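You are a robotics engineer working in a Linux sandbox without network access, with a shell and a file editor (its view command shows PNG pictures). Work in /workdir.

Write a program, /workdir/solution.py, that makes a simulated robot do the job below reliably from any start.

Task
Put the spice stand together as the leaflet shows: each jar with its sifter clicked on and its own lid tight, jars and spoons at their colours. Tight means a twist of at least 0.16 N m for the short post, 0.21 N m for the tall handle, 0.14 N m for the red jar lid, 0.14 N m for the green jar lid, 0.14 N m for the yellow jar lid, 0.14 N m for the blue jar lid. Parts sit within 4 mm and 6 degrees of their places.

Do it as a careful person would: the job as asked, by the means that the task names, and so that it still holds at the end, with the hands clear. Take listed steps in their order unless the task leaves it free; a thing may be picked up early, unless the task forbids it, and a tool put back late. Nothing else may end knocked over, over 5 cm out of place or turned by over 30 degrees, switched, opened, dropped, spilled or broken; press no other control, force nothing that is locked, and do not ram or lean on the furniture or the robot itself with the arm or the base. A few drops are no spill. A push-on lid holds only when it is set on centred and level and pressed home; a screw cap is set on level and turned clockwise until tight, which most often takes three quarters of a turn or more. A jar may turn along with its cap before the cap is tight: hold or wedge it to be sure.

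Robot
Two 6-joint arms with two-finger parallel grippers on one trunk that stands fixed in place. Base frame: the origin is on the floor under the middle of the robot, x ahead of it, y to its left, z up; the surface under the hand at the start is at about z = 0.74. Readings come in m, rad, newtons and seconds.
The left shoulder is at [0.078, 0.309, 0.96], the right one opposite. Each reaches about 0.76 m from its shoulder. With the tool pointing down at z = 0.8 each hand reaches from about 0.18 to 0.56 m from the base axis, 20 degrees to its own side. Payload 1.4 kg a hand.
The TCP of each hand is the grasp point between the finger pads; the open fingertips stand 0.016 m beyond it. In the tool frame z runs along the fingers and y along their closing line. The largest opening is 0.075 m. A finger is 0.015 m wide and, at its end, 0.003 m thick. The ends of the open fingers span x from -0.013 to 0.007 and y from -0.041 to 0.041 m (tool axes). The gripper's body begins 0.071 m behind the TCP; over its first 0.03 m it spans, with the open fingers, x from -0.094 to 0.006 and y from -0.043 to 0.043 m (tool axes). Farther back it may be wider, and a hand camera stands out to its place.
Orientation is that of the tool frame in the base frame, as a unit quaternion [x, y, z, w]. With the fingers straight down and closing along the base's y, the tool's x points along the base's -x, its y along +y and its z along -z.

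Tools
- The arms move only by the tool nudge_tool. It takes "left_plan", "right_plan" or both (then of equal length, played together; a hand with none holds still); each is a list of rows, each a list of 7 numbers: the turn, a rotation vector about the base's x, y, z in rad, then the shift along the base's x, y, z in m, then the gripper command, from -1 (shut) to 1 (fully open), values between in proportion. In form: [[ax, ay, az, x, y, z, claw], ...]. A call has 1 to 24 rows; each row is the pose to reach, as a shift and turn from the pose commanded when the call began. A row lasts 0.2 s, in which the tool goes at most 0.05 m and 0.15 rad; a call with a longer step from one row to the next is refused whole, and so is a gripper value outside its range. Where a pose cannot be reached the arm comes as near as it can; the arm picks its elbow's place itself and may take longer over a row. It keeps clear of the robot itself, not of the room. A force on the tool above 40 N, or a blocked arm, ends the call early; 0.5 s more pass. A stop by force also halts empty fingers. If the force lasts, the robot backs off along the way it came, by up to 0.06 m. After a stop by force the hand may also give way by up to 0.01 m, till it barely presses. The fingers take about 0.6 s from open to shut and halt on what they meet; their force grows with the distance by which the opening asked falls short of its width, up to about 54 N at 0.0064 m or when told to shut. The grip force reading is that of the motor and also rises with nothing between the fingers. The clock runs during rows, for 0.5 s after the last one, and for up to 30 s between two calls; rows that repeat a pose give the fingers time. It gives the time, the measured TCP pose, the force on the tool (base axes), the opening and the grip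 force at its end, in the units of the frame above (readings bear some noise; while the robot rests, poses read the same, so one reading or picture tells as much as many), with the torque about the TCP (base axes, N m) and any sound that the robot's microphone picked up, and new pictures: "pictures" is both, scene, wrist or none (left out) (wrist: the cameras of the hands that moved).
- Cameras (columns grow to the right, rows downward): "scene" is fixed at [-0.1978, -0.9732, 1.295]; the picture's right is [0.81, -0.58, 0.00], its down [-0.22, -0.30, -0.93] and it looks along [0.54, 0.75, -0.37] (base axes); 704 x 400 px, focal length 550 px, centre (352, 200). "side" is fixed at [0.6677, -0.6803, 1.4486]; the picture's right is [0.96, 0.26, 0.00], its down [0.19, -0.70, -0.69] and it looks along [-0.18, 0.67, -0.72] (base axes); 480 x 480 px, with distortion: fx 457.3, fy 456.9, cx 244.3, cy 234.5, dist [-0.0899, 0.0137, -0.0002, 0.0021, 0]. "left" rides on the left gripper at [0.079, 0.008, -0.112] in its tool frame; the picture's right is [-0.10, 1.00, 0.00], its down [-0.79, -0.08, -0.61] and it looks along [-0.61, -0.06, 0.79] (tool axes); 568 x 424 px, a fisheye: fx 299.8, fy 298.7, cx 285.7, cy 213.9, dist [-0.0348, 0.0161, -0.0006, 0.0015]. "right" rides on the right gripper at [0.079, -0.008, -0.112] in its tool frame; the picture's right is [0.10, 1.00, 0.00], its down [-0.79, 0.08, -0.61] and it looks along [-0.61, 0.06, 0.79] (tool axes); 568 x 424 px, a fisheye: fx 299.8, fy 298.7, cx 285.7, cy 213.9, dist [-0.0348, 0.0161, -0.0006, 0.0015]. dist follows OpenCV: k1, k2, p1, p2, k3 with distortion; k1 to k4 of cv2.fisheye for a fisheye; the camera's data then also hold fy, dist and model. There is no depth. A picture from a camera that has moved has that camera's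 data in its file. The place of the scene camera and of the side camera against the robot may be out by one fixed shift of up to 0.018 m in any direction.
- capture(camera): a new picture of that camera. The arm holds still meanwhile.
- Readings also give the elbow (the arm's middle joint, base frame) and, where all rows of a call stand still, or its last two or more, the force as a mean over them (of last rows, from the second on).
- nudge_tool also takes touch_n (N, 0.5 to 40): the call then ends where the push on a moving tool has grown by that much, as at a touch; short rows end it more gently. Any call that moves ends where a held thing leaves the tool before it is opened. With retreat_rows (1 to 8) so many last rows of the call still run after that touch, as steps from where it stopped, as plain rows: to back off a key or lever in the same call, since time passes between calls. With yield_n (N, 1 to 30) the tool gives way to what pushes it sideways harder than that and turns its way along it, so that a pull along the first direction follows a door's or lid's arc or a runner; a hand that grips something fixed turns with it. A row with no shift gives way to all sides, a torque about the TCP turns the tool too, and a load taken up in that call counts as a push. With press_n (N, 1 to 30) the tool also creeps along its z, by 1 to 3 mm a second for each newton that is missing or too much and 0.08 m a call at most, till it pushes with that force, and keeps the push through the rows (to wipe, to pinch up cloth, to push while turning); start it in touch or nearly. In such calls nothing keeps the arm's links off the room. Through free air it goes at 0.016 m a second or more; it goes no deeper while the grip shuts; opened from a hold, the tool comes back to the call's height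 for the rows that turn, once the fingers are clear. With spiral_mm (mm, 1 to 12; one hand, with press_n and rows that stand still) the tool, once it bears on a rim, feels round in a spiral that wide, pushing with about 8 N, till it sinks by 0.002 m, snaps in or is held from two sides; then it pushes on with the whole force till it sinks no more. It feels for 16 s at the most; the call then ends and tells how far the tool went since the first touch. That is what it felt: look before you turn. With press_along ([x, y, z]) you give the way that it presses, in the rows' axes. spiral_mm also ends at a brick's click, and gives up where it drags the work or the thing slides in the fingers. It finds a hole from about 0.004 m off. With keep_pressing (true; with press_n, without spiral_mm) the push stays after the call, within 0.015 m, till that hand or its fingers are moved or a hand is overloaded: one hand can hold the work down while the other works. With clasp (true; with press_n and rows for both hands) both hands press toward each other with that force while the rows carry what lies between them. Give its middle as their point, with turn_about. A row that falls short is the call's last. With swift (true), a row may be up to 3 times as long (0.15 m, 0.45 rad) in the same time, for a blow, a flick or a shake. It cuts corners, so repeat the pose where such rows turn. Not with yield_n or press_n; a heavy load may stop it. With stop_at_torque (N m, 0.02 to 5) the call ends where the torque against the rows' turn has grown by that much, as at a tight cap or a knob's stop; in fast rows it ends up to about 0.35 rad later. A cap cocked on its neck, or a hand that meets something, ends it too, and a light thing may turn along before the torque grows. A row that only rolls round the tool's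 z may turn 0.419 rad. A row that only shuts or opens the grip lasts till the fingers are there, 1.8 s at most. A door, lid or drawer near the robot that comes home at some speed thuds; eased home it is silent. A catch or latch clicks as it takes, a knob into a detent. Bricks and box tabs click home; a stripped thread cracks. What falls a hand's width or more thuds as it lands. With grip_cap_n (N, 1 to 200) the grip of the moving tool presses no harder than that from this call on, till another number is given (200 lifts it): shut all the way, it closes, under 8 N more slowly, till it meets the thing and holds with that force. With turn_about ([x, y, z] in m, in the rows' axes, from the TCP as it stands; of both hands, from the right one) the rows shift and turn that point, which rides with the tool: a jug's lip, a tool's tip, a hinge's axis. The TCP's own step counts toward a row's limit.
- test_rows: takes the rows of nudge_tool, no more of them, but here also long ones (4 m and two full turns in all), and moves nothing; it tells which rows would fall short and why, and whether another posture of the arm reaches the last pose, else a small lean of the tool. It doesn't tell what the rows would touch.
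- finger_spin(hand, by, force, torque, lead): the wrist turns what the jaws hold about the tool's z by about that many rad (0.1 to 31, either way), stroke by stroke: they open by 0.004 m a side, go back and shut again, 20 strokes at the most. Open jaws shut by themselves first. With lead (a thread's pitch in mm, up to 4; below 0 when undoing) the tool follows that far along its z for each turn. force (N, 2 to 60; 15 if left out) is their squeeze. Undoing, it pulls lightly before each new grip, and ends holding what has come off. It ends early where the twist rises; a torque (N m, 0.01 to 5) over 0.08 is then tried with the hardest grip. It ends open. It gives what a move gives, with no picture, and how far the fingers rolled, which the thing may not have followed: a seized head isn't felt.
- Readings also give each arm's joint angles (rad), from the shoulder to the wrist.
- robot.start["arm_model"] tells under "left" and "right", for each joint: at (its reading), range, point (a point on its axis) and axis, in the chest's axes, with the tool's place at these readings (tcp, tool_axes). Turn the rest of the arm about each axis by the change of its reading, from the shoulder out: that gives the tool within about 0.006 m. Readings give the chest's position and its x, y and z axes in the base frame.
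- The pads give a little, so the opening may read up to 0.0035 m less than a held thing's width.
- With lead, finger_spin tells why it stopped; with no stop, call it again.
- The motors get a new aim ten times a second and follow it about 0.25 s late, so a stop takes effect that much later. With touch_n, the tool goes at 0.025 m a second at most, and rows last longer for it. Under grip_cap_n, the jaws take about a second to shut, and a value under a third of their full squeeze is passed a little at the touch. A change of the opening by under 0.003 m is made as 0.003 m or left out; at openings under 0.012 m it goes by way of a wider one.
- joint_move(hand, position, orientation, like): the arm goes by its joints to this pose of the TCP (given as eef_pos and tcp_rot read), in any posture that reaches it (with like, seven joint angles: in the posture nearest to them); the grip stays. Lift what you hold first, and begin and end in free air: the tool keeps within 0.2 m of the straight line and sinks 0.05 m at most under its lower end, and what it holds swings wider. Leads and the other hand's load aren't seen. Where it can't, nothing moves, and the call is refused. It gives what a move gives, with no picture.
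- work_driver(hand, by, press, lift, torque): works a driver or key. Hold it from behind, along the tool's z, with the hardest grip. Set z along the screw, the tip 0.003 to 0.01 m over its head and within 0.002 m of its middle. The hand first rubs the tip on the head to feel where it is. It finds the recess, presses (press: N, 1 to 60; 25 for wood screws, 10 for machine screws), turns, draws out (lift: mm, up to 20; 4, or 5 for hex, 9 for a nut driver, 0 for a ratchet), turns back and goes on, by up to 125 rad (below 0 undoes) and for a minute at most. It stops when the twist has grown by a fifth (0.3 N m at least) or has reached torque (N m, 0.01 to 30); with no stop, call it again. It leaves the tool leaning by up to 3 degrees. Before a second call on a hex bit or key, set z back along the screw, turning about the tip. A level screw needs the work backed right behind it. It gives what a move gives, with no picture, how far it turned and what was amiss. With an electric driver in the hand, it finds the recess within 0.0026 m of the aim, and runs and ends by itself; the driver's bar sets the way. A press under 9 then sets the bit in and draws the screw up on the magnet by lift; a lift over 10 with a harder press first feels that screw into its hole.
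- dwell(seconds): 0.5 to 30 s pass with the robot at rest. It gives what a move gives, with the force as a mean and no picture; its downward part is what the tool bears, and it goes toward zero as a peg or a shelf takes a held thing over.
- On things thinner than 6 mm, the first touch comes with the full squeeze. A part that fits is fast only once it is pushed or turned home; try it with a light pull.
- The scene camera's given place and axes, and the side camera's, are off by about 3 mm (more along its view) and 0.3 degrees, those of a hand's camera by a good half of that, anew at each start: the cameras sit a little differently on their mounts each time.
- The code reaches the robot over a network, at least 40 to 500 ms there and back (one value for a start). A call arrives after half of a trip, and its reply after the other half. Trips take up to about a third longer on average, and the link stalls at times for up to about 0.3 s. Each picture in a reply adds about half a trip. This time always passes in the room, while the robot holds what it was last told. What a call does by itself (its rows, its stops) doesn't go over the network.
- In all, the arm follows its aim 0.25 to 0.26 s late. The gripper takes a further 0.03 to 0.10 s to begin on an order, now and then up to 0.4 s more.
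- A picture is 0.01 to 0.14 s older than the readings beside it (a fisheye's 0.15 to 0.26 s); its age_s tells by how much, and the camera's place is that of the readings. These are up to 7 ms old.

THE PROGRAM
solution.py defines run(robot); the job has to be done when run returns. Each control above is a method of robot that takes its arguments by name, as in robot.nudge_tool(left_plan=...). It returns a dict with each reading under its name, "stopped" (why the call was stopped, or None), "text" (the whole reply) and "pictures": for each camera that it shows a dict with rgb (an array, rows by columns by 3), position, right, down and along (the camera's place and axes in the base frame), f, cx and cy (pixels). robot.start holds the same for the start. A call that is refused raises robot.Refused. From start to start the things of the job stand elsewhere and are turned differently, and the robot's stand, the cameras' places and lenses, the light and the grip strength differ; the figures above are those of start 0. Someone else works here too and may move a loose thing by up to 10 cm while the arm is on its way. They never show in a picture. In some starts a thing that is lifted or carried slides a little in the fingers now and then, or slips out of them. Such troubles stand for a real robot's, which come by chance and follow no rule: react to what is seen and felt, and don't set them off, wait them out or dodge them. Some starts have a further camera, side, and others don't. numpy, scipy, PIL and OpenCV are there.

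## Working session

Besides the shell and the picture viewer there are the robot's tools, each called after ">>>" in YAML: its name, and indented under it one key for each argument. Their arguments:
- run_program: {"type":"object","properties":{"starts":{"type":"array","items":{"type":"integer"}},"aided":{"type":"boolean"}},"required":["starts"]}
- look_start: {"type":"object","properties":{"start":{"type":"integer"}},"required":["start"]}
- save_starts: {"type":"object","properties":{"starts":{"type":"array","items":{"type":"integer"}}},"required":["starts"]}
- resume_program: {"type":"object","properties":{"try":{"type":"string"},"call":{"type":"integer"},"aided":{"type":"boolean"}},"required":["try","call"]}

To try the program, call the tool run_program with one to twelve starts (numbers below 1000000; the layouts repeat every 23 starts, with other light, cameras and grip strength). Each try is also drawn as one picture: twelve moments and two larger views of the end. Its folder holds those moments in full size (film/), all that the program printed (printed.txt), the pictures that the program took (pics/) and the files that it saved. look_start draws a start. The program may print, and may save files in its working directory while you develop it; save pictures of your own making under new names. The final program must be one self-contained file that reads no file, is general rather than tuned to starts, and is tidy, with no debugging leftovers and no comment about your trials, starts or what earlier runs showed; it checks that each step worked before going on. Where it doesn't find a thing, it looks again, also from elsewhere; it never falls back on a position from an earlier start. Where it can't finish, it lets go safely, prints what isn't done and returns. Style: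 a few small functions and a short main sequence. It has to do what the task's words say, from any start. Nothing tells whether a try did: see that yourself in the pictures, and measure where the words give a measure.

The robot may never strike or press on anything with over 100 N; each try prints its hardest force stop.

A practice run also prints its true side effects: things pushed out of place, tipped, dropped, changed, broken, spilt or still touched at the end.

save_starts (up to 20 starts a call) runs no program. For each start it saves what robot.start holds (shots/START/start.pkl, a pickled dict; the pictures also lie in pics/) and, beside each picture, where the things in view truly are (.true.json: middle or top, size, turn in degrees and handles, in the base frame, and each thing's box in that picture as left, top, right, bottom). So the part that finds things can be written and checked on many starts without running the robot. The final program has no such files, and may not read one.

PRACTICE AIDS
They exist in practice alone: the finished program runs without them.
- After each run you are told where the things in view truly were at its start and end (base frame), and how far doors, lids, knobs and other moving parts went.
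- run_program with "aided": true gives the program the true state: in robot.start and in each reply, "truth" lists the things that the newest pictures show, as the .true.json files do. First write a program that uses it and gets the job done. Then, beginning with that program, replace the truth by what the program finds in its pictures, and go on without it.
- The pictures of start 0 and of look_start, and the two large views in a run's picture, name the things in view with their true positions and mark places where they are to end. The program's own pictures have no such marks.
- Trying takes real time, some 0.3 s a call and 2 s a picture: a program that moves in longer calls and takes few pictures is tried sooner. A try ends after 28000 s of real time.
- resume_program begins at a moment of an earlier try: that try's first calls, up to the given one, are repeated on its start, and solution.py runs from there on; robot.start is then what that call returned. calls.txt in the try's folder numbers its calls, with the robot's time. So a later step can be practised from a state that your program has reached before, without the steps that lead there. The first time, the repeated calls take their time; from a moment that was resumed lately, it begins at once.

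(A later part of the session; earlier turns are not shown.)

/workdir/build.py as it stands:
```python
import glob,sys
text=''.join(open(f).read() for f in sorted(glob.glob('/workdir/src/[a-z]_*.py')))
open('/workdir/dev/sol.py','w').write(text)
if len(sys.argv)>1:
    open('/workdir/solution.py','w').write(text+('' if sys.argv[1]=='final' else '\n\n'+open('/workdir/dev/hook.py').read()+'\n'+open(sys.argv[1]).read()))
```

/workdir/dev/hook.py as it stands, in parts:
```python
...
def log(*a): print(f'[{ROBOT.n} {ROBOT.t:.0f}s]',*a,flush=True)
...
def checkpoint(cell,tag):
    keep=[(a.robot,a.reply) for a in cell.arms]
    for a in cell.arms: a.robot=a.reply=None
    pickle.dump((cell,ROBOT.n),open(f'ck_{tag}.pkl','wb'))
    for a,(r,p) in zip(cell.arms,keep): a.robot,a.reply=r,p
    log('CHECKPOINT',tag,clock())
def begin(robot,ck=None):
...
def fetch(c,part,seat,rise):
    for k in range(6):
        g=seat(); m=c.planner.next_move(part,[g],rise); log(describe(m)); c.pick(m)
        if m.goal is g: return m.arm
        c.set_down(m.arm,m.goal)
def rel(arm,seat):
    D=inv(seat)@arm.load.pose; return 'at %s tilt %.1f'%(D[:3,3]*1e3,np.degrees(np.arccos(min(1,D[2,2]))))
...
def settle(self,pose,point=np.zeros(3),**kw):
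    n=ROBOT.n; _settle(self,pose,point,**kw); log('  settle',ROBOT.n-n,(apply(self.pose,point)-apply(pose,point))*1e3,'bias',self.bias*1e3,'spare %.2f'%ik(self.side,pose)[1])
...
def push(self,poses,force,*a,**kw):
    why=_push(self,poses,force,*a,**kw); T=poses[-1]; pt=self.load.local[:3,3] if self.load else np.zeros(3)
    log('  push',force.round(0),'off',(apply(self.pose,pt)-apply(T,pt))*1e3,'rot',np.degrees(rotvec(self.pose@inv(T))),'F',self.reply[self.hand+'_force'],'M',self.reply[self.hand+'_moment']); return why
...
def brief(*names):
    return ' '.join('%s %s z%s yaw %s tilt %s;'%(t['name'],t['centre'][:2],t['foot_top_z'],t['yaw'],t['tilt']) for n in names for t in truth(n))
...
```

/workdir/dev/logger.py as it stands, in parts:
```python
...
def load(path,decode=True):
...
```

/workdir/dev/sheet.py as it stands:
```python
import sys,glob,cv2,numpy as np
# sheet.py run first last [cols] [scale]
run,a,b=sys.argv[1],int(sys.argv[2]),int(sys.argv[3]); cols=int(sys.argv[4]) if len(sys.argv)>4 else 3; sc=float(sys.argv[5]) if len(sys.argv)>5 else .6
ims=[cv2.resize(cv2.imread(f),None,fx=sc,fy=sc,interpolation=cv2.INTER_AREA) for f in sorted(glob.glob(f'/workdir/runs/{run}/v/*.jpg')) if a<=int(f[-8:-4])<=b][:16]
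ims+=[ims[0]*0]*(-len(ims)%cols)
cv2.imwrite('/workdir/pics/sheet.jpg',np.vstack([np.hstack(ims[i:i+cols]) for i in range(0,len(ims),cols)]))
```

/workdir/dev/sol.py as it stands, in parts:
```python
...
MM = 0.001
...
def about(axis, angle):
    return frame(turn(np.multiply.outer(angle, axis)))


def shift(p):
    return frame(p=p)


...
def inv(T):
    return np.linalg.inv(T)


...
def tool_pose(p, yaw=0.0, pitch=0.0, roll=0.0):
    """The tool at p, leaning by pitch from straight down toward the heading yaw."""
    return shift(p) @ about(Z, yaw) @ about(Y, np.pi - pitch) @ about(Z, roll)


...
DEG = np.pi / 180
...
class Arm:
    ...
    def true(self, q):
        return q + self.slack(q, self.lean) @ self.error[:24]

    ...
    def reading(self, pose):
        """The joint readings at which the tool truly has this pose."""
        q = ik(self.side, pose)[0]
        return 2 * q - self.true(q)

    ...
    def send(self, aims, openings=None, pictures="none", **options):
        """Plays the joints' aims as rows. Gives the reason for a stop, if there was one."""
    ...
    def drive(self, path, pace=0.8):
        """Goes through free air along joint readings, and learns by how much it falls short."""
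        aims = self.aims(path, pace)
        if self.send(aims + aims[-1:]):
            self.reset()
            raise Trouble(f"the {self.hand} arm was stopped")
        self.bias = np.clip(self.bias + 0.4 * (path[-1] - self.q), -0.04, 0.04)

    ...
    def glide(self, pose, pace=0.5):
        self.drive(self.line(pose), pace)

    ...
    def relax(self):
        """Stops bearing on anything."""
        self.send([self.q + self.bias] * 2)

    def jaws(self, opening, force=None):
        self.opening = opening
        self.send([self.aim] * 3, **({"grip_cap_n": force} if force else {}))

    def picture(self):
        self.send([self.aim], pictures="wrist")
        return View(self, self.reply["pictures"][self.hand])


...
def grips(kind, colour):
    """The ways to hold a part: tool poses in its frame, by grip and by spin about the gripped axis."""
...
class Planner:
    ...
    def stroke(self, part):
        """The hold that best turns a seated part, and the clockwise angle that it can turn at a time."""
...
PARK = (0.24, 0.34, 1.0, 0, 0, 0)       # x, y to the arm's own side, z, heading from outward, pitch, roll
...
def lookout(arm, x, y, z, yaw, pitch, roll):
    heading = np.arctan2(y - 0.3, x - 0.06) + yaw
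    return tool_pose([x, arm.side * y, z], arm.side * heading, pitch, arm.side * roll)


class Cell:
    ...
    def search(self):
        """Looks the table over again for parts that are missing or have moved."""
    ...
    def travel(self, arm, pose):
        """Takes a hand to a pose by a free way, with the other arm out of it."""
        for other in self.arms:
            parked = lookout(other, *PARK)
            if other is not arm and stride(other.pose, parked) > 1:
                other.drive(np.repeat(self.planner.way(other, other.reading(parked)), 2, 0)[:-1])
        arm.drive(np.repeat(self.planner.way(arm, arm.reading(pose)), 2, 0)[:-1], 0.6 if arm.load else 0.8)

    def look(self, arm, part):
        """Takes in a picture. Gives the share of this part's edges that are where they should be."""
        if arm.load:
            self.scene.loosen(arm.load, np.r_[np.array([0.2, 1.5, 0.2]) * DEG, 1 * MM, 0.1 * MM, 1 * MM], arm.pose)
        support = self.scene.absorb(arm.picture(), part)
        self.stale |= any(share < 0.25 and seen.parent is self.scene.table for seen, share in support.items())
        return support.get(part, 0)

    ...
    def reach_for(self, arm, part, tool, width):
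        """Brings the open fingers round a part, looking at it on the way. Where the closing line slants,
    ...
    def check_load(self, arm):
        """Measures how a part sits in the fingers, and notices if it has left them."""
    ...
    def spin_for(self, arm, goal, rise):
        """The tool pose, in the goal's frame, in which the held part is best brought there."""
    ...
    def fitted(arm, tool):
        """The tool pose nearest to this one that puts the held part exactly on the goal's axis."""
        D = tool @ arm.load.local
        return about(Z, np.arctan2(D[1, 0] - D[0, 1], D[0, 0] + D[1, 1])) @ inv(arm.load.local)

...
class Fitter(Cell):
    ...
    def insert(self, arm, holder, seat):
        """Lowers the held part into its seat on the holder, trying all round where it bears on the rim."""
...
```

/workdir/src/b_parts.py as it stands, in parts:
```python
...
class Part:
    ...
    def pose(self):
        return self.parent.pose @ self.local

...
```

View /workdir/pics/map.png

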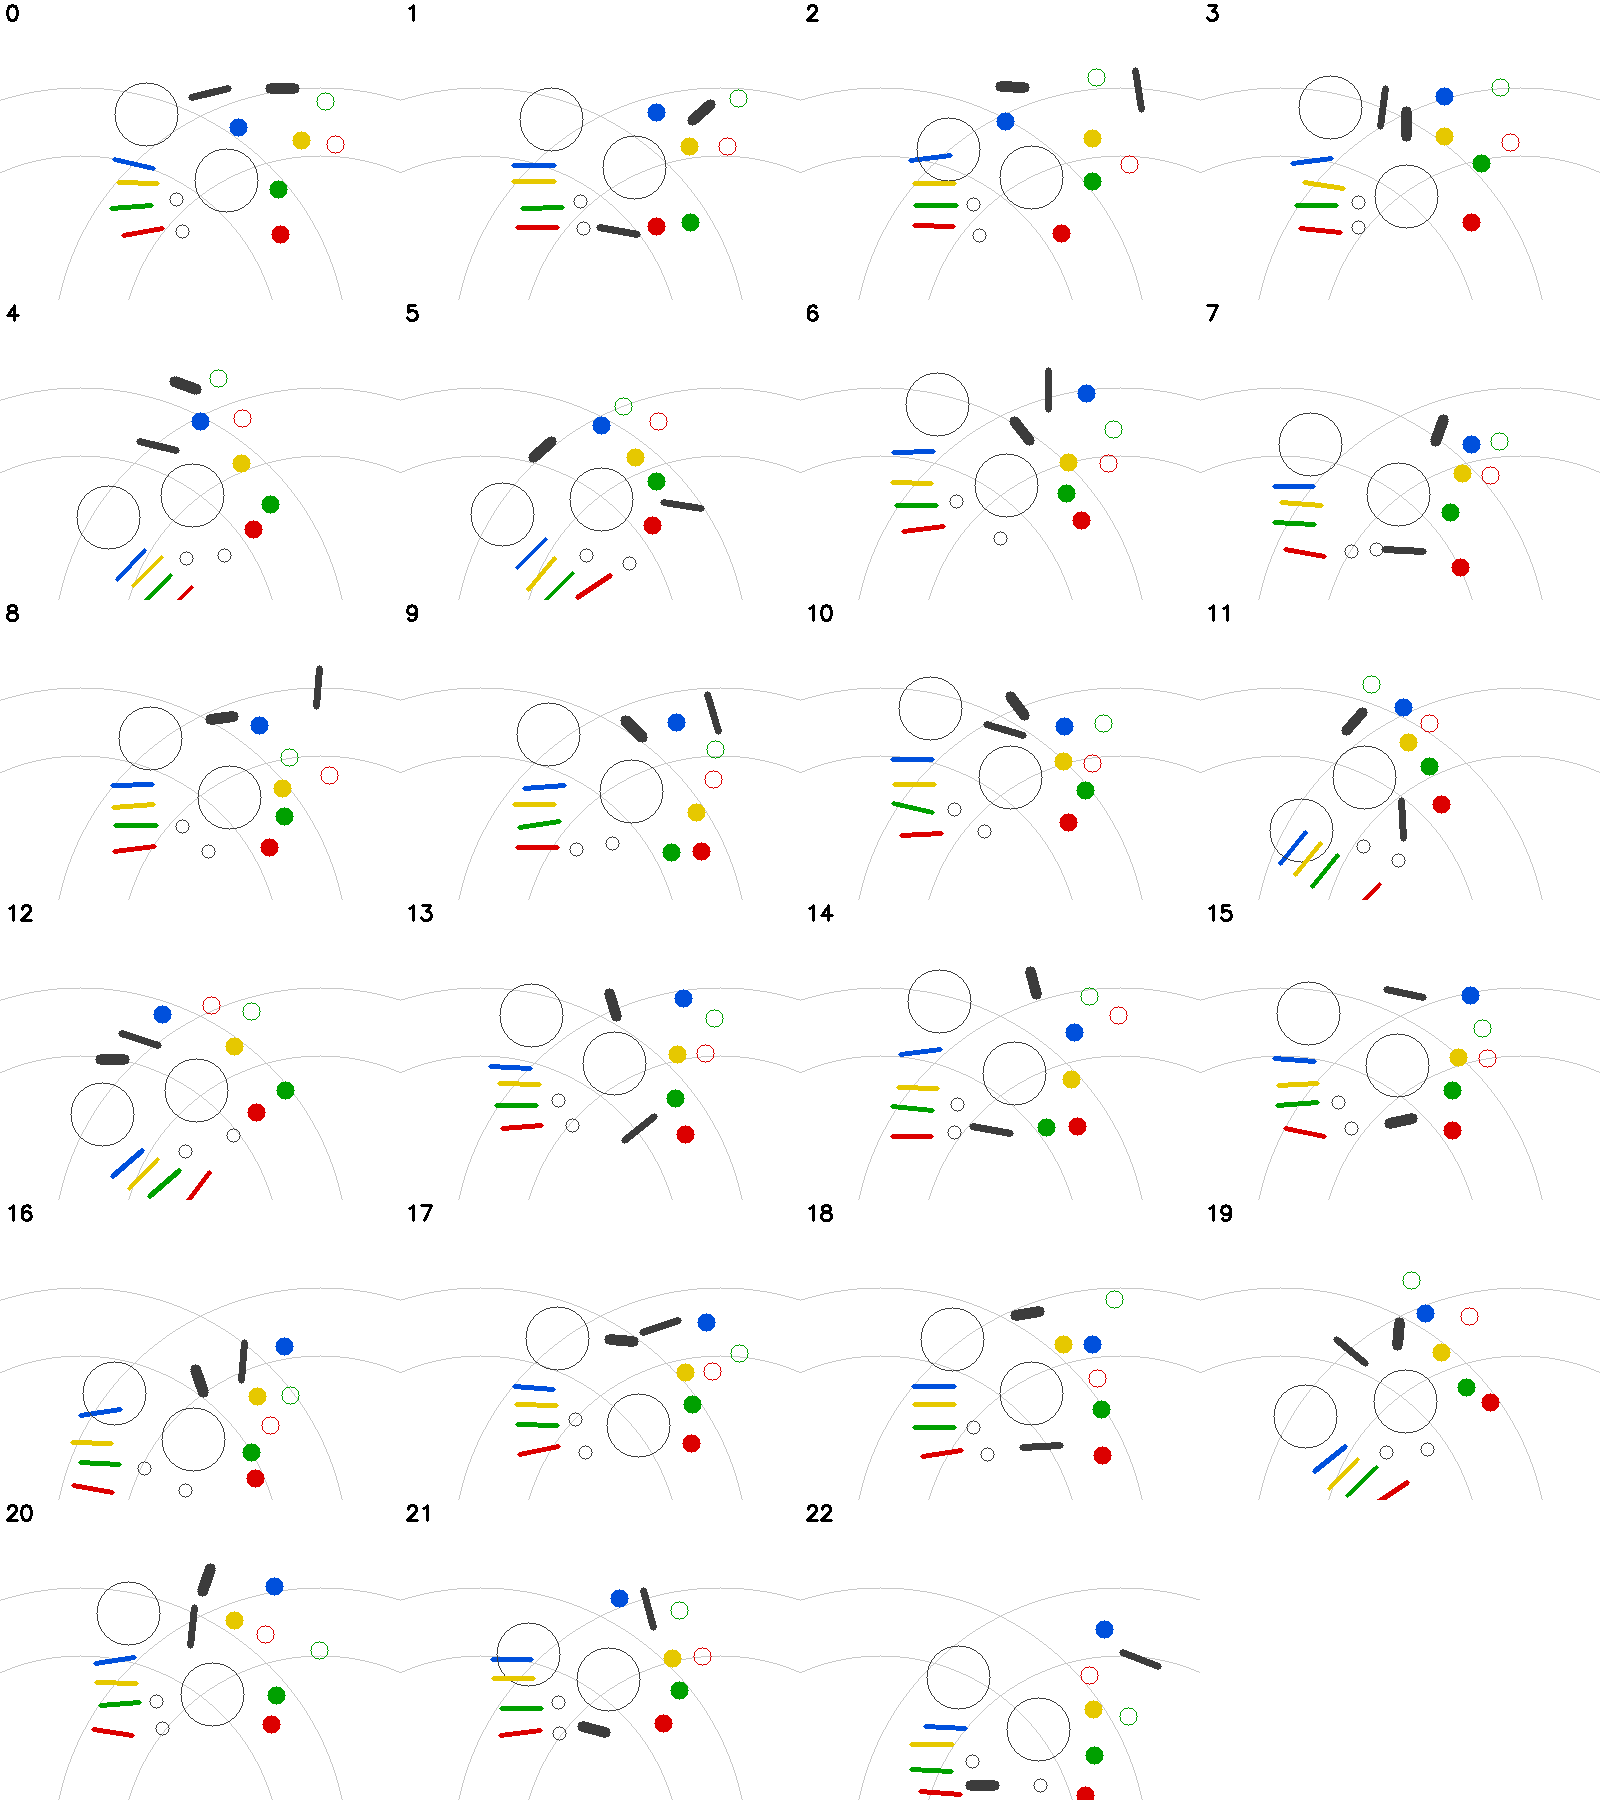

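View /workdir/start0/pics/000_side.png

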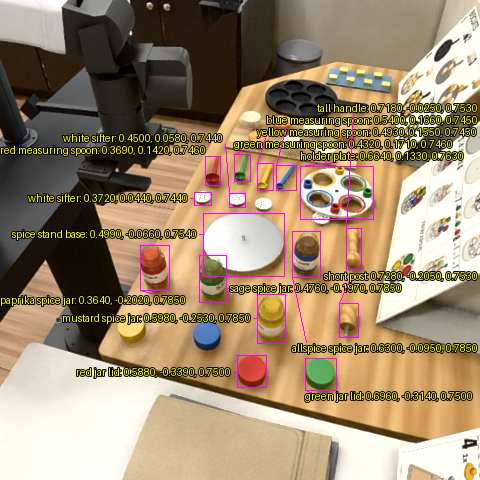

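```bash
cd /workdir; cat tools_truth.py dev/t_plan.py dev/t_map.py; ls runs; ls runs/023_start22 | head -30; cat shots/22/*.true.json | head -c 1500; ls shots/22 shots/22/pics
```

```text
import json,glob,pickle,numpy as np
def things(s):
    out=[]
    for f in sorted(glob.glob(f'/workdir/shots/{s}/pics/*.true.json')):
        for t in json.load(open(f))['things']:
            if not any(o['name']==t['name'] and np.allclose(o['centre'],t['centre'],atol=0.003) for o in out): out.append(t)
    return sorted(out,key=lambda t:t['name'])
def start(s): return pickle.load(open(f'/workdir/shots/{s}/start.pkl','rb'))
import sys,time; sys.path[:0]=['/workdir/dev','/workdir']
from sol import *
from tools_truth import things,start
from t_find import short
class R:
    def __init__(s,st): s.start=st
def truth_scene(s,flip=(0,0)):
    """a scene from the truth; lids/sifters that the truth leaves out are taken from the cached finds if there are any"""
    S=start(s); arms=[Arm(R(S),h) for h in('left','right')]; sc=Scene(arms)
    th=things(s); base=[t for t in th if 'base' in t['name']][0]
    for t in th:
        n=short(t['name']); p=[p for p in sc.all if p.name==n and not p.parent][0]; yaw=np.radians(t['yaw']); c=np.array(t['centre'])
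        if p.kind=='spoon':
            yaw+=np.pi/2
            if polar(1,yaw)@(c-base['centre'])<0: yaw+=np.pi
        if p.kind=='handle': yaw+=np.pi/2+np.pi*flip[1]
        if p.kind=='post': yaw+=np.pi*flip[0]
        sc.put(p,sc.table.spot(c,yaw)@shift(12*MM*Z*(p.kind=='plate'))@p.rest(),sc.table,sigma(0,0,0,0))
    pl=Planner(sc)
    # stand-ins for the two lids at the right
    d=polar(1,np.radians(base['yaw']+90)); side=np.array([d[1],-d[0],0])
    for p,off in ((sc.lids[1],(-.12,.25)),(sc.lids[2],(-.02,.26))):
        for k in range(20):
            c=base['centre']+d*off[0]+side*(off[1]+.005*k)
            if min(o.distance(np.array([[c[0],c[1],.75]]))[0] for o in sc.known)>.04: break
        sc.put(p,sc.table.spot(c),sc.table,sigma(0,0,0,0))
    pl.mark_out(); return sc,pl
def describe(m):
    g=grips(m.part.kind,m.part.colour); T=m.part.pose@m.tool
    return '%s %s h%.0f tilt%.0f pitch%.0f incl%.0f -> %s %s'%(m.arm.hand[0],m.part.name,g.points[m.grip][2]*1e3,np.degrees(np.arccos(-m.tool[2,2]))*np.sign(m.tool[2,0]),np.degrees(np.arccos(-T[2,2])),np.degrees(np.arcsin(abs(T[2,1]))),'up' if m.goal[2,2]>.7 else 'lying',m.goal[:2,3].round(2))
def simulate(sc,pl,part,goals,rise):
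    out=[]
    for k in range(8):
        m=pl.next_move(part,goals,rise)
        if m is None: out.append('STUCK'); return out
        out.append(describe(m)); sc.put(m.part,m.goal,sc.table,sigma(0,0,0,0))
        if m.part is part and any(m.goal is g for g in goals): part.done=True; return out
    return out+['LOOP']
if __name__=='__main__':
    for s in map(int,sys.argv[1:]):
        sc,pl=truth_scene(s); t0=time.time()
        print(s,*simulate(sc,pl,sc.post,[sc.base.pose@shift(BASE_TOP*Z)],.03),'%.1fs'%(time.time()-t0),sep=' | ')
import sys; sys.path[:0]=['/workdir/dev','/workdir']
from sol import *
from tools_truth import things
from t_find import short
COL={'red':(0,0,220),'green':(0,160,0),'yellow':(0,200,230),'blue':(220,80,0)}
tiles=[]
for s in range(23):
    im=np.full((330,400,3),255,np.uint8); P=lambda p:(int((0.5-p[1])*400),int((0.95-p[0])*400))
    for sd in (1,-1):
        for r in (.5,.67): cv2.circle(im,P(shoulder(sd)),int(r*400),(200,200,200),1)
    line=[]
    for t in things(s):
        n=short(t['name']); c=np.array(t['centre']); col=COL.get(n.split()[0],(60,60,60)); k=n.split()[-1]
        if k in('post','handle','spoon'):
            yaw=np.radians(t['yaw']+90*(k!='post')); d=polar({'post':.03,'handle':.048,'spoon':.05}[k],yaw)
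            cv2.line(im,P(c-d),P(c+d),col,{'post':10,'handle':6,'spoon':4}[k])
            if k!='spoon':
                sd=min((1,-1),key=lambda sd:norm((c-shoulder(sd))[:2])); v=c-shoulder(sd)
                line.append('%s %s r%.3f a%4.0f'%(k,'LR'[sd<0],norm(v[:2]),(np.degrees(yaw-np.arctan2(v[1],v[0]))+90)%180-90))
        else: cv2.circle(im,P(c),int({'base':.082,'plate':.082,'jar':.023,'lid':.023,'sifter':.0185}[k]*400),col,-1 if k=='jar' else 1)
        if k in('base','plate'): line.append('%s L%.3f R%.3f'%(k,*[norm((c-shoulder(sd))[:2]) for sd in(1,-1)]))
    print(s,' | '.join(line)); cv2.putText(im,str(s),(5,20),0,.7,(0,0,0),2); tiles.append(im[20-20:300])
tiles.append(tiles[0]*0+255)
cv2.imwrite('pics/map.png',np.vstack([np.hstack(tiles[i:i+4]) for i in range(0,24,4)]))
003_start7
004_start0
005_start0
006_start0
006_start23
006_start46
007_start0
008_start0
009_start0
009_start11
009_start12
009_start14
009_start16
009_start2
009_start20
009_start21
009_start22
009_start3
009_start4
009_start5
010_start0
010_start23
011_start0
012_start0
013_start0
014_start0
015_start22
016_start22
017_start22
018_start22
019_start22
020_start22
021_start22
022_start22
023_start22
calls.txt
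ck_clicked.pkl
ck_sifter.pkl
ck_survey.pkl
film
film.png
pics
printed.txt
solution.py
v
shots/22:
pics
start.pkl

shots/22/pics:
000_left.json
000_left.png
000_left.true.json
000_right.json
000_right.png
000_right.true.json
000_scene.json
000_scene.png
000_scene.true.json
000_side.json
000_side.png
000_side.true.jsoncat: 'shots/22/*.true.json': No such file or directory
```

```bash
cd /workdir; cat > solution.py <<'EOF'
import sys; sys.path.insert(0,'/workdir/dev')
from hook import *
import hook
def get(c,part,seat,rise):
    for k in range(3):
        try:
            if c.stale or part.lost: c.search()
            return fetch(c,part,seat,rise)
        except Trouble as e: log('TROUBLE',e); c.stale=True
def run(robot):
    c=begin(robot,'023_start22/ck_clicked'); sc=c.scene
    jar=sc.jars[0]; sc.sifters[0].done=True; lid=sc.lids[0]; seat=shift(.076*Z)
    arm=get(c,lid,lambda:jar.pose@seat,.035)
    log(c.insert(arm,jar,seat),lid.local[:3,3]*1e3,brief('green jar lid','sage'))
    checkpoint(c,'lid')
    (arm,_,hold,tool,_),span=c.planner.stroke(lid); width=grips('lid','green').widths[hold]
    log('span',np.degrees(span),tool[:3,3]*1e3,np.degrees(np.arccos(-tool[2,2])))
    c.reach_for(arm,lid,tool,width); opening=arm.opening
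    angles=np.linspace(0,-span,int(span/(5*DEG))+1)
    for press in (4,4,4,12,20):
        path=lid.pose@about(Z,angles)@tool
        arm.settle(path[0],within=1.3*MM); arm.jaws(0,50)
        for seg in np.array_split(path,4):
            st=arm.push(seg,-press*Z,stop_at_torque=.25)
            c.look(arm,lid); log(lid.local[:3,3]*1e3,brief('green jar lid','sage'))
            if st: break
        arm.relax(); arm.jaws(opening); arm.drive([arm.reading(T) for T in path[::-2]])
EOF
python3 build.py
```

```text
(no output)
```

>>> resume_program:
  try: "023_start22"
  call: 110
  aided: true

```text
start 22: the program crashed; ended at 381 s after 89 calls; force stops 0; side effects: sc lid1 is still touched; picture: runs/024_start22/film.png
truly, at the start (base frame, m): spice stand base middle [0.375, -0.095, 0.754], turned -93.0 degrees; holder plate middle [0.507, 0.104, 0.763], turned -90.0 degrees; paprika spice jar middle [0.212, -0.213, 0.785], turned -95.0 degrees; red measuring spoon middle [0.217, 0.148, 0.746], turned 176.0 degrees; sage spice jar middle [0.311, -0.237, 0.785], turned 127.0 degrees; green measuring spoon middle [0.274, 0.172, 0.746], turned 176.0 degrees; mustard spice jar middle [0.427, -0.233, 0.785], turned -91.0 degrees; yellow measuring spoon middle [0.338, 0.17, 0.745], turned 180.0 degrees; allspice spice jar middle [0.627, -0.26, 0.785], turned 142.0 degrees; blue measuring spoon middle [0.381, 0.137, 0.745], turned 177.0 degrees; short post middle [0.236, 0.044, 0.753], turned -91.0 degrees; tall handle middle [0.551, -0.352, 0.753], turned -21.0 degrees; white sifter middle [0.236, -0.101, 0.744], turned -105.0 degrees; red jar lid middle [0.511, -0.224, 0.75], turned 113.0 degrees; white sifter middle [0.297, 0.07, 0.744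], turned 21.0 degrees; green jar lid middle [0.408, -0.321, 0.75], turned 84.0 degrees
truly, at the end (base frame, m): spice stand base middle [0.375, -0.095, 0.754], turned -93.0 degrees; holder plate middle [0.507, 0.104, 0.763], turned -90.0 degrees; paprika spice jar middle [0.212, -0.213, 0.785], turned -95.0 degrees; red measuring spoon middle [0.217, 0.148, 0.746], turned 176.0 degrees; sage spice jar middle [0.376, -0.144, 0.802], turned -128.0 degrees; green measuring spoon middle [0.274, 0.172, 0.746], turned 176.0 degrees; mustard spice jar middle [0.427, -0.233, 0.785], turned -91.0 degrees; yellow measuring spoon middle [0.338, 0.17, 0.745], turned 180.0 degrees; allspice spice jar middle [0.627, -0.26, 0.785], turned 142.0 degrees; blue measuring spoon middle [0.381, 0.137, 0.745], turned 177.0 degrees; short post middle [0.236, 0.044, 0.753], turned -91.0 degrees; tall handle middle [0.551, -0.352, 0.753], turned -21.0 degrees; white sifter middle [0.236, -0.101, 0.744], turned -105.0 degrees; red jar lid middle [0.511, -0.224, 0.75], turned 113.0 degrees; white sifter middle [0.297, 0.07, 0.744], turned 21.0 degrees; green jar lid middle [0.378, -0.146, 0.86], turned -142.0 degrees
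. -2.] off [2.  1.9 6.6] rot [ 0.5 -0.4 -0. ] F [1.0, 1.6, 8.2] M [0.07, 0.13, 0.02]
[163 327s]   look green lid 0.90 moved [-0.2  0.4  0.5] 0.4deg low:
[165 330s]   settle 2 [-0.2 -0.2  0.5] bias [-0.4 -3.7 -3.2  0.3 -2.8 -0.1] spare 0.31
[166 332s]   push [-0. -0. -2.] off [-0.7  0.1  6.6] rot [ 0.1  0.2 -0. ] F [0.3, 1.3, 9.5] M [0.11, 0.15, 0.0]
[168 334s]   look green lid 0.93 moved [-0.1 -0.6 -0.4] 0.7deg low:
[171 338s]   settle 3 [0.6 0.1 0.3] bias [ 0.6 -4.5 -2.4 -0.  -1.8  0.4] spare 0.32
[172 341s]   push [-0. -0. -2.] off [ 0.3 -0.9  6.8] rot [-0.2 -0.2 -0. ] F [0.9, 1.8, 9.0] M [-0.11, 0.2, 0.0]
[174 343s]   look green lid 0.93 moved [ 0.1 -0.  -0.1] 0.2deg low:
[176 346s]   settle 2 [-0.1 -0.3  1. ] bias [ 1.7 -5.6 -4.4 -0.5 -2.6  3.1] spare 0.33
[177 348s]   push [-0. -0. -2.] off [1.  0.3 7. ] rot [ 0.3 -0.4 -0.2] F [-0.1, 1.1, 8.7] M [-0.02, 0.06, 0.0]
[179 351s]   look green lid 0.94 moved [-0.3  0.3  0.1] 0.3deg low:
[182 355s]   settle 3 [-0.5 -0.2  0.1] bias [ 2.1 -3.8 -3.4 -0.1 -2.6  2.8] spare 0.33
[183 357s]   push [-0. -0. -2.] off [1.  0.9 7.2] rot [ 0.2 -0.2 -0. ] F [-0.1, -0.1, 7.3] M [0.06, 0.13, 0.03]
[185 359s]   look green lid 0.97 moved [ 0.   0.5 -0.2] 0.2deg low:
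[187 362s]   settle 2 [0. 0. 0.] bias [ 1.1 -6.6 -1.7 -1.4 -3.3 -0.9] spare 0.33
[188 365s]   push [-0. -0. -2.] off [0.8 1.2 6.7] rot [ 0.3 -0.4  0. ] F [1.0, 1.7, 8.6] M [0.1, 0.1, 0.03]
[190 367s]   look green lid 1.00 moved [-0.  -0.  -0.1] 0.2deg low:
[193 371s]   settle 3 [0.1 0.1 0.5] bias [ 0.1 -4.8 -2.6  1.7 -3.4  0.9] spare 0.32
[194 373s]   push [-0. -0. -2.] off [1.2 1.7 7.1] rot [ 0.3 -0.1  0. ] F [0.9, 1.3, 9.8] M [0.13, 0.11, 0.03]
[196 376s]   look green lid 0.90 moved [ 0.4 -0.3  0. ] 0.3deg low:
[198 378s]   settle 2 [-0.5  0.2 -0.2] bias [-1.2 -4.1 -1.7 -0.5 -2.5 -0.4] spare 0.31
[199 381s]   push [-0. -0. -2.] off [1.1 1.3 7. ] rot [ 0.3 -0.4 -0.2] F [-1.7, 0.7, 7.6] M [0.11, 0.09, 0.0]
Traceback (most recent call last):
  File "solution.py", line 14, in run
    log(c.insert(arm,jar,seat),lid.local[:3,3]*1e3,brief('green jar lid','sage'))
        ~~~~~~~~^^^^^^^^^^^^^^
  File "/workdir/dev/sol.py", line 1405, in insert
    raise Trouble(f"the {part.name} does not enter its seat")
sol.Trouble: the green lid does not enter its seat
```

```bash
cd /workdir; head -40 runs/024_start22/printed.txt; python3 dev/sheet.py 024_start22 110 160 3 .6
```

```text
[110 240s] r green lid h12 tilt-0 pitch0 incl0 -> up [0.36, -0.15]
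[112 245s]   look green lid 1.00 moved [ 0.2 -0.  -0.3] 0.0deg low:
[114 248s]   look green lid 0.98 moved [-0.1 -0.  -0. ] 0.0deg low:
[115 250s]   settle 1 [-0.2 -0.1  0.2] bias [-0.7  0.3 -3.1  0.  -1.9  1.4] spare 0.63
[118 255s]   look green lid 1.00 moved [ 0.2 -0.1 -0.2] 1.2deg low:
[121 265s]   look green lid 0.86 moved [ 1.7 -1.3 -0.2] 1.2deg low:
[123 268s]   look green lid 0.80 moved [ 0.5 -0.6 -0.6] 1.0deg low:
[128 274s]   settle 5 [-0.3  0.   0.9] bias [-1.  -0.9 -4.   1.  -2.5  1. ] spare 0.32
[129 277s]   push [-0. -0. -2.] off [6.6 3.9 6.1] rot [ 0.9 -1.7 -0.1] F [0.8, 0.4, 8.0] M [0.03, 0.11, -0.01]
[131 279s]   look green lid 0.81 moved [ 0.6 -0.8 -0.1] 0.6deg low:
[134 283s]   settle 3 [-0.4 -0.6 -0.1] bias [-0.7 -2.6 -4.8  0.  -4.1  0.9] spare 0.32
[135 286s]   push [-0. -0. -2.] off [ 1.7 -1.7  6.2] rot [-0.6 -0.4 -0. ] F [1.4, 1.1, 10.0] M [-0.1, 0.13, -0.02]
[137 288s]   look green lid 0.86 moved [0.  0.1 0.1] 0.1deg low:
[138 290s]   settle 1 [0.4 0.1 0.2] bias [-0.9 -3.6 -2.9 -1.2 -6.6 -1.3] spare 0.31
[139 292s]   push [-0. -0. -2.] off [ 0.3 -0.4  6.6] rot [-0.1 -0.2  0.1] F [0.6, 1.6, 9.5] M [-0.09, 0.13, -0.02]
[141 294s]   look green lid 0.94 moved [ 0.4 -0.5  0. ] 0.3deg low:
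[144 298s]   settle 3 [ 0.1 -0.1 -0.1] bias [ 1.  -4.4 -2.4  0.2 -7.2  0.8] spare 0.32
[145 301s]   push [-0. -0. -2.] off [0.8 0.7 6.8] rot [ 0.2 -0.3 -0.2] F [-3.0, -2.7, 7.2] M [0.05, 0.06, 0.05]
[147 303s]   look green lid 0.93 moved [-0.4  0.8 -0.2] 0.2deg low:
[149 306s]   settle 2 [-0.1  0.4  1.2] bias [ 1.5 -5.2 -0.2 -0.8 -7.4  0.3] spare 0.33
[150 308s]   push [-0. -0. -2.] off [-0.1  0.3  6.9] rot [ 0.2 -0.2  0. ] F [-0.8, -0.6, 8.2] M [0.03, 0.06, 0.0]
[152 311s]   look green lid 0.97 moved [-0.   0.2  0.1] 0.1deg low:
[155 315s]   settle 3 [-0.6 -0.1  0.1] bias [ 0.7 -6.4 -1.3 -2.3 -6.   0.2] spare 0.32
[156 317s]   push [-0. -0. -2.] off [0.6 0.8 7.1] rot [ 0.2 -0.2 -0.1] F [0.8, 1.1, 7.9] M [0.02, 0.14, 0.0]
[158 319s]   look green lid 1.00 moved [ 0.2 -0.1 -0. ] 0.2deg low:
[160 322s]   settle 2 [0.1 0.5 0.1] bias [-0.6 -5.5 -4.3  0.5 -4.6  0.2] spare 0.32
[161 324s]   push [-0. -0. -2.] off [2.  1.9 6.6] rot [ 0.5 -0.4 -0. ] F [1.0, 1.6, 8.2] M [0.07, 0.13, 0.02]
[163 327s]   look green lid 0.90 moved [-0.2  0.4  0.5] 0.4deg low:
[165 330s]   settle 2 [-0.2 -0.2  0.5] bias [-0.4 -3.7 -3.2  0.3 -2.8 -0.1] spare 0.31
[166 332s]   push [-0. -0. -2.] off [-0.7  0.1  6.6] rot [ 0.1  0.2 -0. ] F [0.3, 1.3, 9.5] M [0.11, 0.15, 0.0]
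[168 334s]   look green lid 0.93 moved [-0.1 -0.6 -0.4] 0.7deg low:
[171 338s]   settle 3 [0.6 0.1 0.3] bias [ 0.6 -4.5 -2.4 -0.  -1.8  0.4] spare 0.32
[172 341s]   push [-0. -0. -2.] off [ 0.3 -0.9  6.8] rot [-0.2 -0.2 -0. ] F [0.9, 1.8, 9.0] M [-0.11, 0.2, 0.0]
[174 343s]   look green lid 0.93 moved [ 0.1 -0.  -0.1] 0.2deg low:
[176 346s]   settle 2 [-0.1 -0.3  1. ] bias [ 1.7 -5.6 -4.4 -0.5 -2.6  3.1] spare 0.33
[177 348s]   push [-0. -0. -2.] off [1.  0.3 7. ] rot [ 0.3 -0.4 -0.2] F [-0.1, 1.1, 8.7] M [-0.02, 0.06, 0.0]
[179 351s]   look green lid 0.94 moved [-0.3  0.3  0.1] 0.3deg low:
[182 355s]   settle 3 [-0.5 -0.2  0.1] bias [ 2.1 -3.8 -3.4 -0.1 -2.6  2.8] spare 0.33
[183 357s]   push [-0. -0. -2.] off [1.  0.9 7.2] rot [ 0.2 -0.2 -0. ] F [-0.1, -0.1, 7.3] M [0.06, 0.13, 0.03]
[185 359s]   look green lid 0.97 moved [ 0.   0.5 -0.2] 0.2deg low:
```

View /workdir/pics/sheet.jpg

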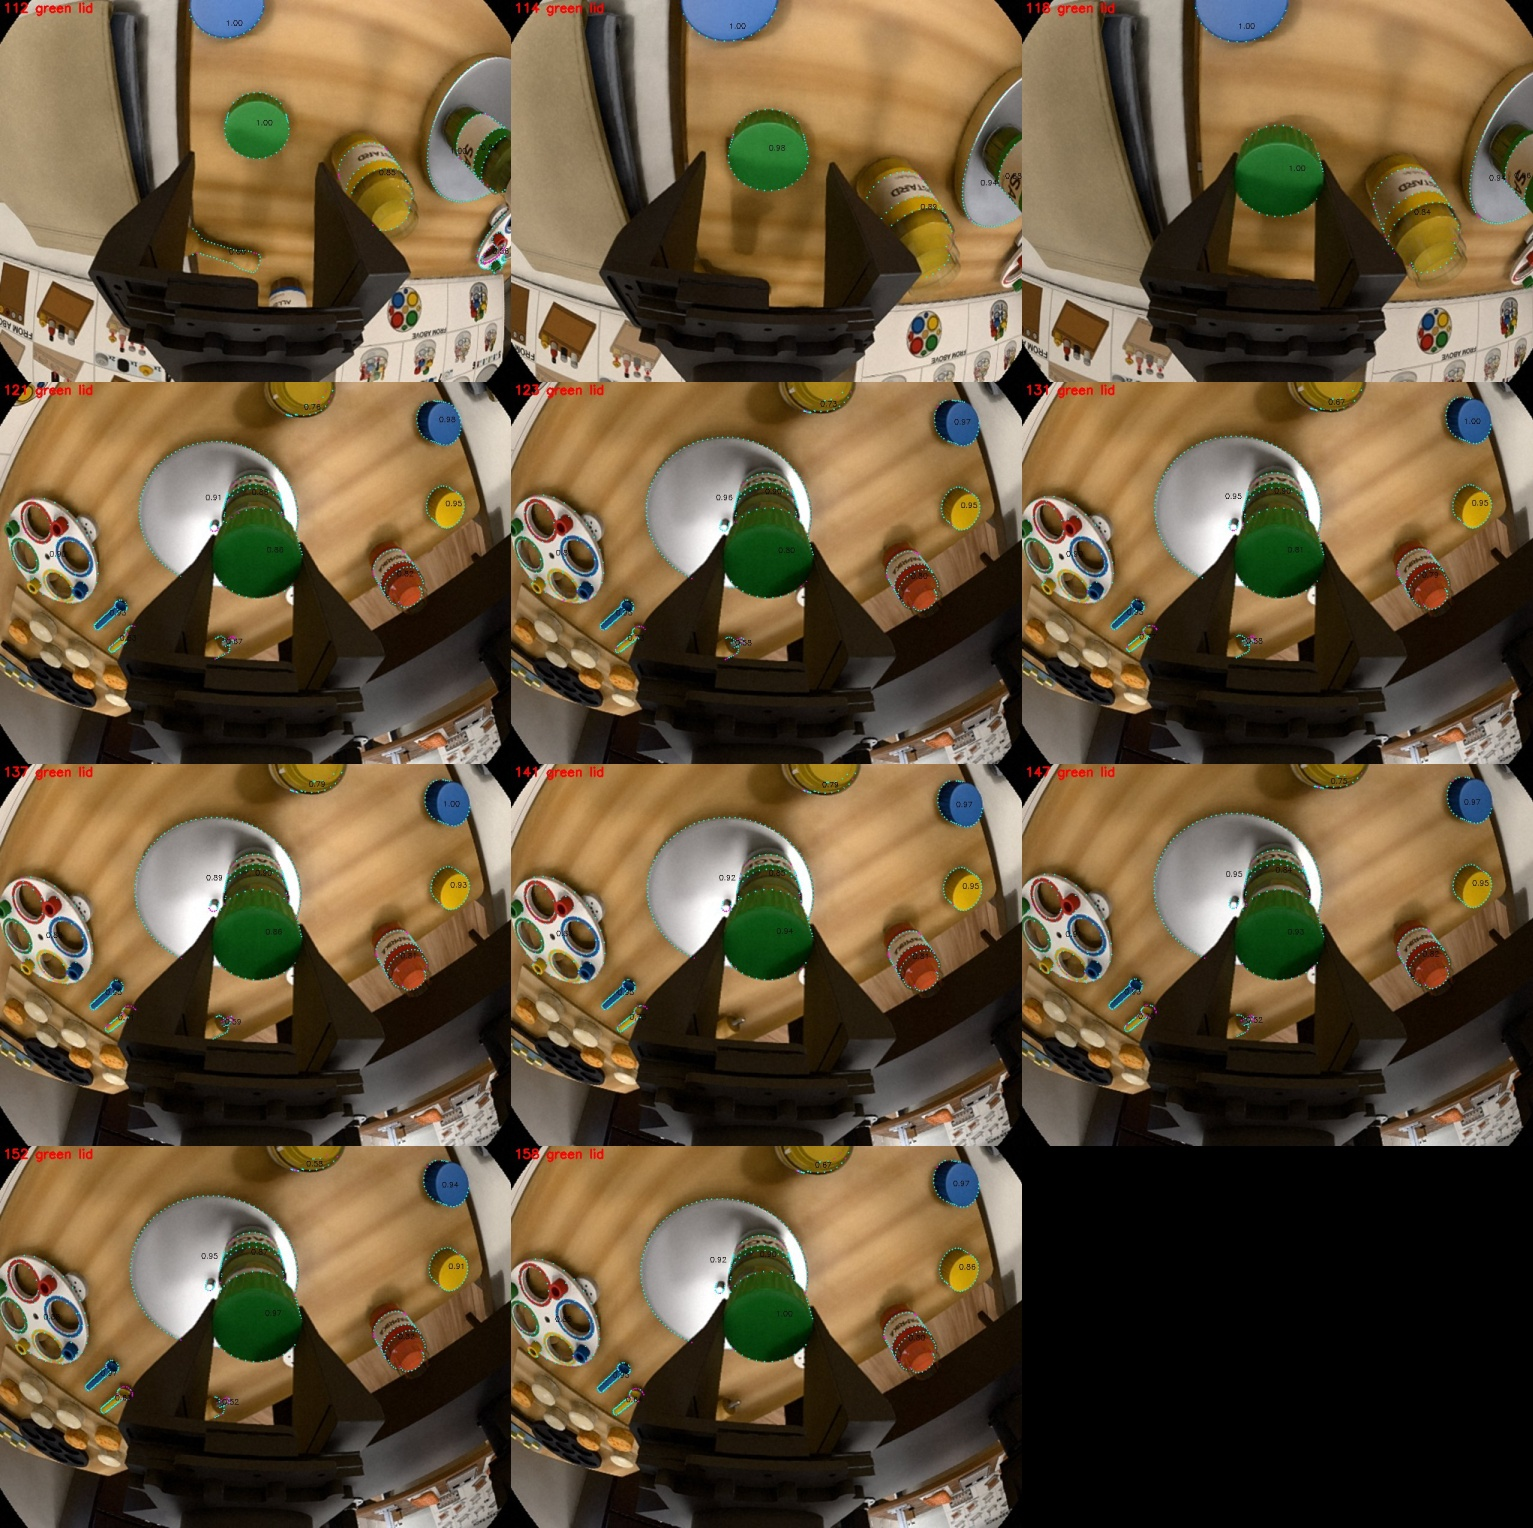

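```bash
cd /workdir; python3 -c "
import json
d=json.load(open('shots/22/pics/000_side.true.json'))
print([k for k in d])
for t in d['things']:
    if 'lid' in t['name'] or 'sifter' in t['name'] or 'sage' in t['name']: print(t)
for k in d:
    if k!='things': print(k,str(d[k])[:1500])
"; ls runs/024_start22/film pics
```

```text
['time_s', 'things']
{'name': 'sage spice jar', 'centre': [0.311, -0.237, 0.785], 'size': [0.046, 0.046, 0.091], 'yaw': 127.0, 'tilt': 0, 'foot_top_z': [0.74, 0.831], 'box': [242, 254, 259, 291]}
{'name': 'white sifter', 'centre': [0.236, -0.101, 0.744], 'size': [0.037, 0.037, 0.009], 'yaw': -105.0, 'tilt': 0, 'foot_top_z': [0.74, 0.749], 'box': [205, 254, 219, 263]}
{'name': 'red jar lid', 'centre': [0.511, -0.224, 0.75], 'size': [0.046, 0.046, 0.021], 'yaw': 113.0, 'tilt': 0, 'foot_top_z': [0.74, 0.761], 'box': [310, 260, 328, 275]}
{'name': 'white sifter', 'centre': [0.297, 0.07, 0.744], 'size': [0.037, 0.037, 0.009], 'yaw': 21.0, 'tilt': 0, 'foot_top_z': [0.74, 0.749], 'box': [213, 220, 225, 229]}
{'name': 'green jar lid', 'centre': [0.408, -0.321, 0.75], 'size': [0.046, 0.046, 0.021], 'yaw': 84.0, 'tilt': 0, 'foot_top_z': [0.74, 0.761], 'box': [286, 287, 305, 305]}
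time_s 0.0
pics:
a.jpg
a.png
b.jpg
b.png
c.png
f0.png
f11.png
f12.png
f14.png
f16.png
f2.png
f20.png
f21.png
f22.png
f3.png
f4.png
f5.png
m0.png
m1.png
map.png
servo.png
sheet.jpg
shelf.png

runs/024_start22/film:
00_0s.png
01_18s.png
02_42s.png
03_60s.png
04_89s.png
05_120s.png
06_148s.png
07_190s.png
08_224s.png
09_264s.png
10_328s.png
11_381s.png
```

View /workdir/runs/024_start22/film.png

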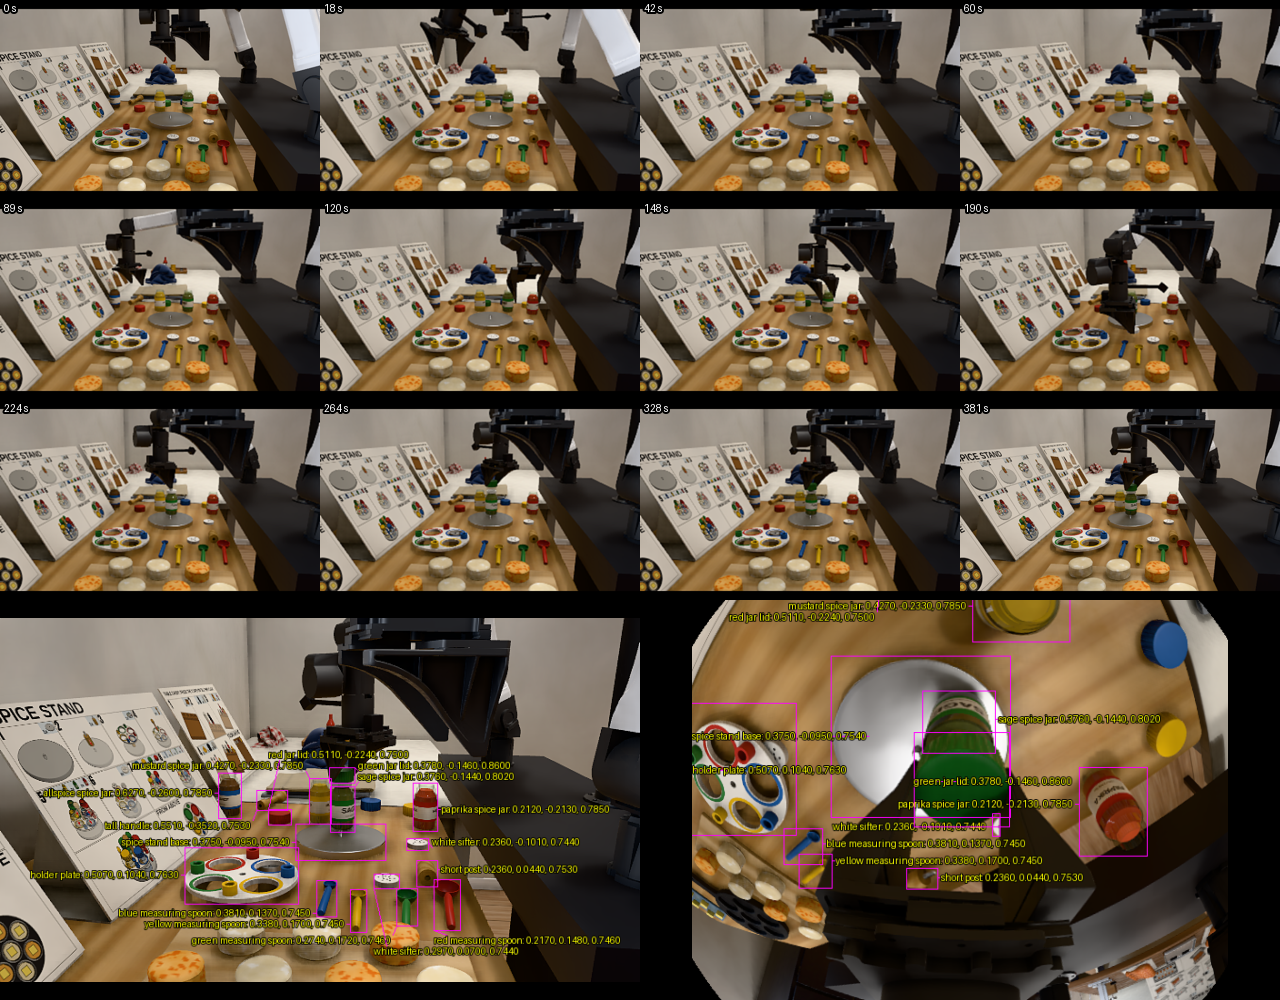

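```bash
cd /workdir; cat > solution.py <<'EOF'
import sys; sys.path.insert(0,'/workdir/dev')
from hook import *
import hook
def run(robot):
    c=begin(robot,'023_start22/ck_clicked'); sc=c.scene; L,R=c.arms
    jar=sc.jars[0]; sc.sifters[0].done=True; lid=sc.lids[0]; seat=shift(.076*Z)
    arm=fetch(c,lid,lambda:jar.pose@seat,.035)
    c.travel(R,tool_pose([.36,-.08,1.02],80*DEG,85*DEG))
    for p,pi in (([.375,.01,1.02],50),([.375,.01,1.05],25)):
        L.drive([L.reading(tool_pose(p,-100*DEG,pi*DEG))]); v=L.picture(); cv2.imwrite(f'under{pi}.png',v.rgb[...,::-1]); pickle.dump((inv(lid.pose)@v.pose,v.focal,v.centre,v.lens),open(f'under{pi}.pkl','wb'))
    L.drive([L.reading(lookout(L,*PARK))])
    tool=c.spin_for(arm,jar.pose@seat,.035)
    over=lambda h,aside=0: jar.pose@seat@shift(h*Z+aside)@c.fitted(arm,tool)
    where=lambda: log(rel(arm,jar.pose),brief('green jar lid','sage'))
    c.travel(arm,over(.035)); c.check_load(arm); arm.glide(over(.023),.3); c.check_load(arm); arm.settle(over(.021)); checkpoint(c,'over')
    arm.push([over(h) for h in np.linspace(.019,.016,4)],-2*Z); c.look(arm,lid); where()
    arm.send([arm.aim]*2,press_n=8,spiral_mm=5); log(arm.reply['text'][-600:]); arm.aim=arm.q; c.look(arm,lid); where()
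    T=arm.pose
    for k in range(2):
        arm.push(shift(lid.pose[:3,3])@about(Z,np.linspace(-30*k*DEG,-30*(k+1)*DEG,7))@shift(-lid.pose[:3,3])@T,-8*Z); c.look(arm,lid); where()
EOF
python3 build.py
```

```text
(no output)
```

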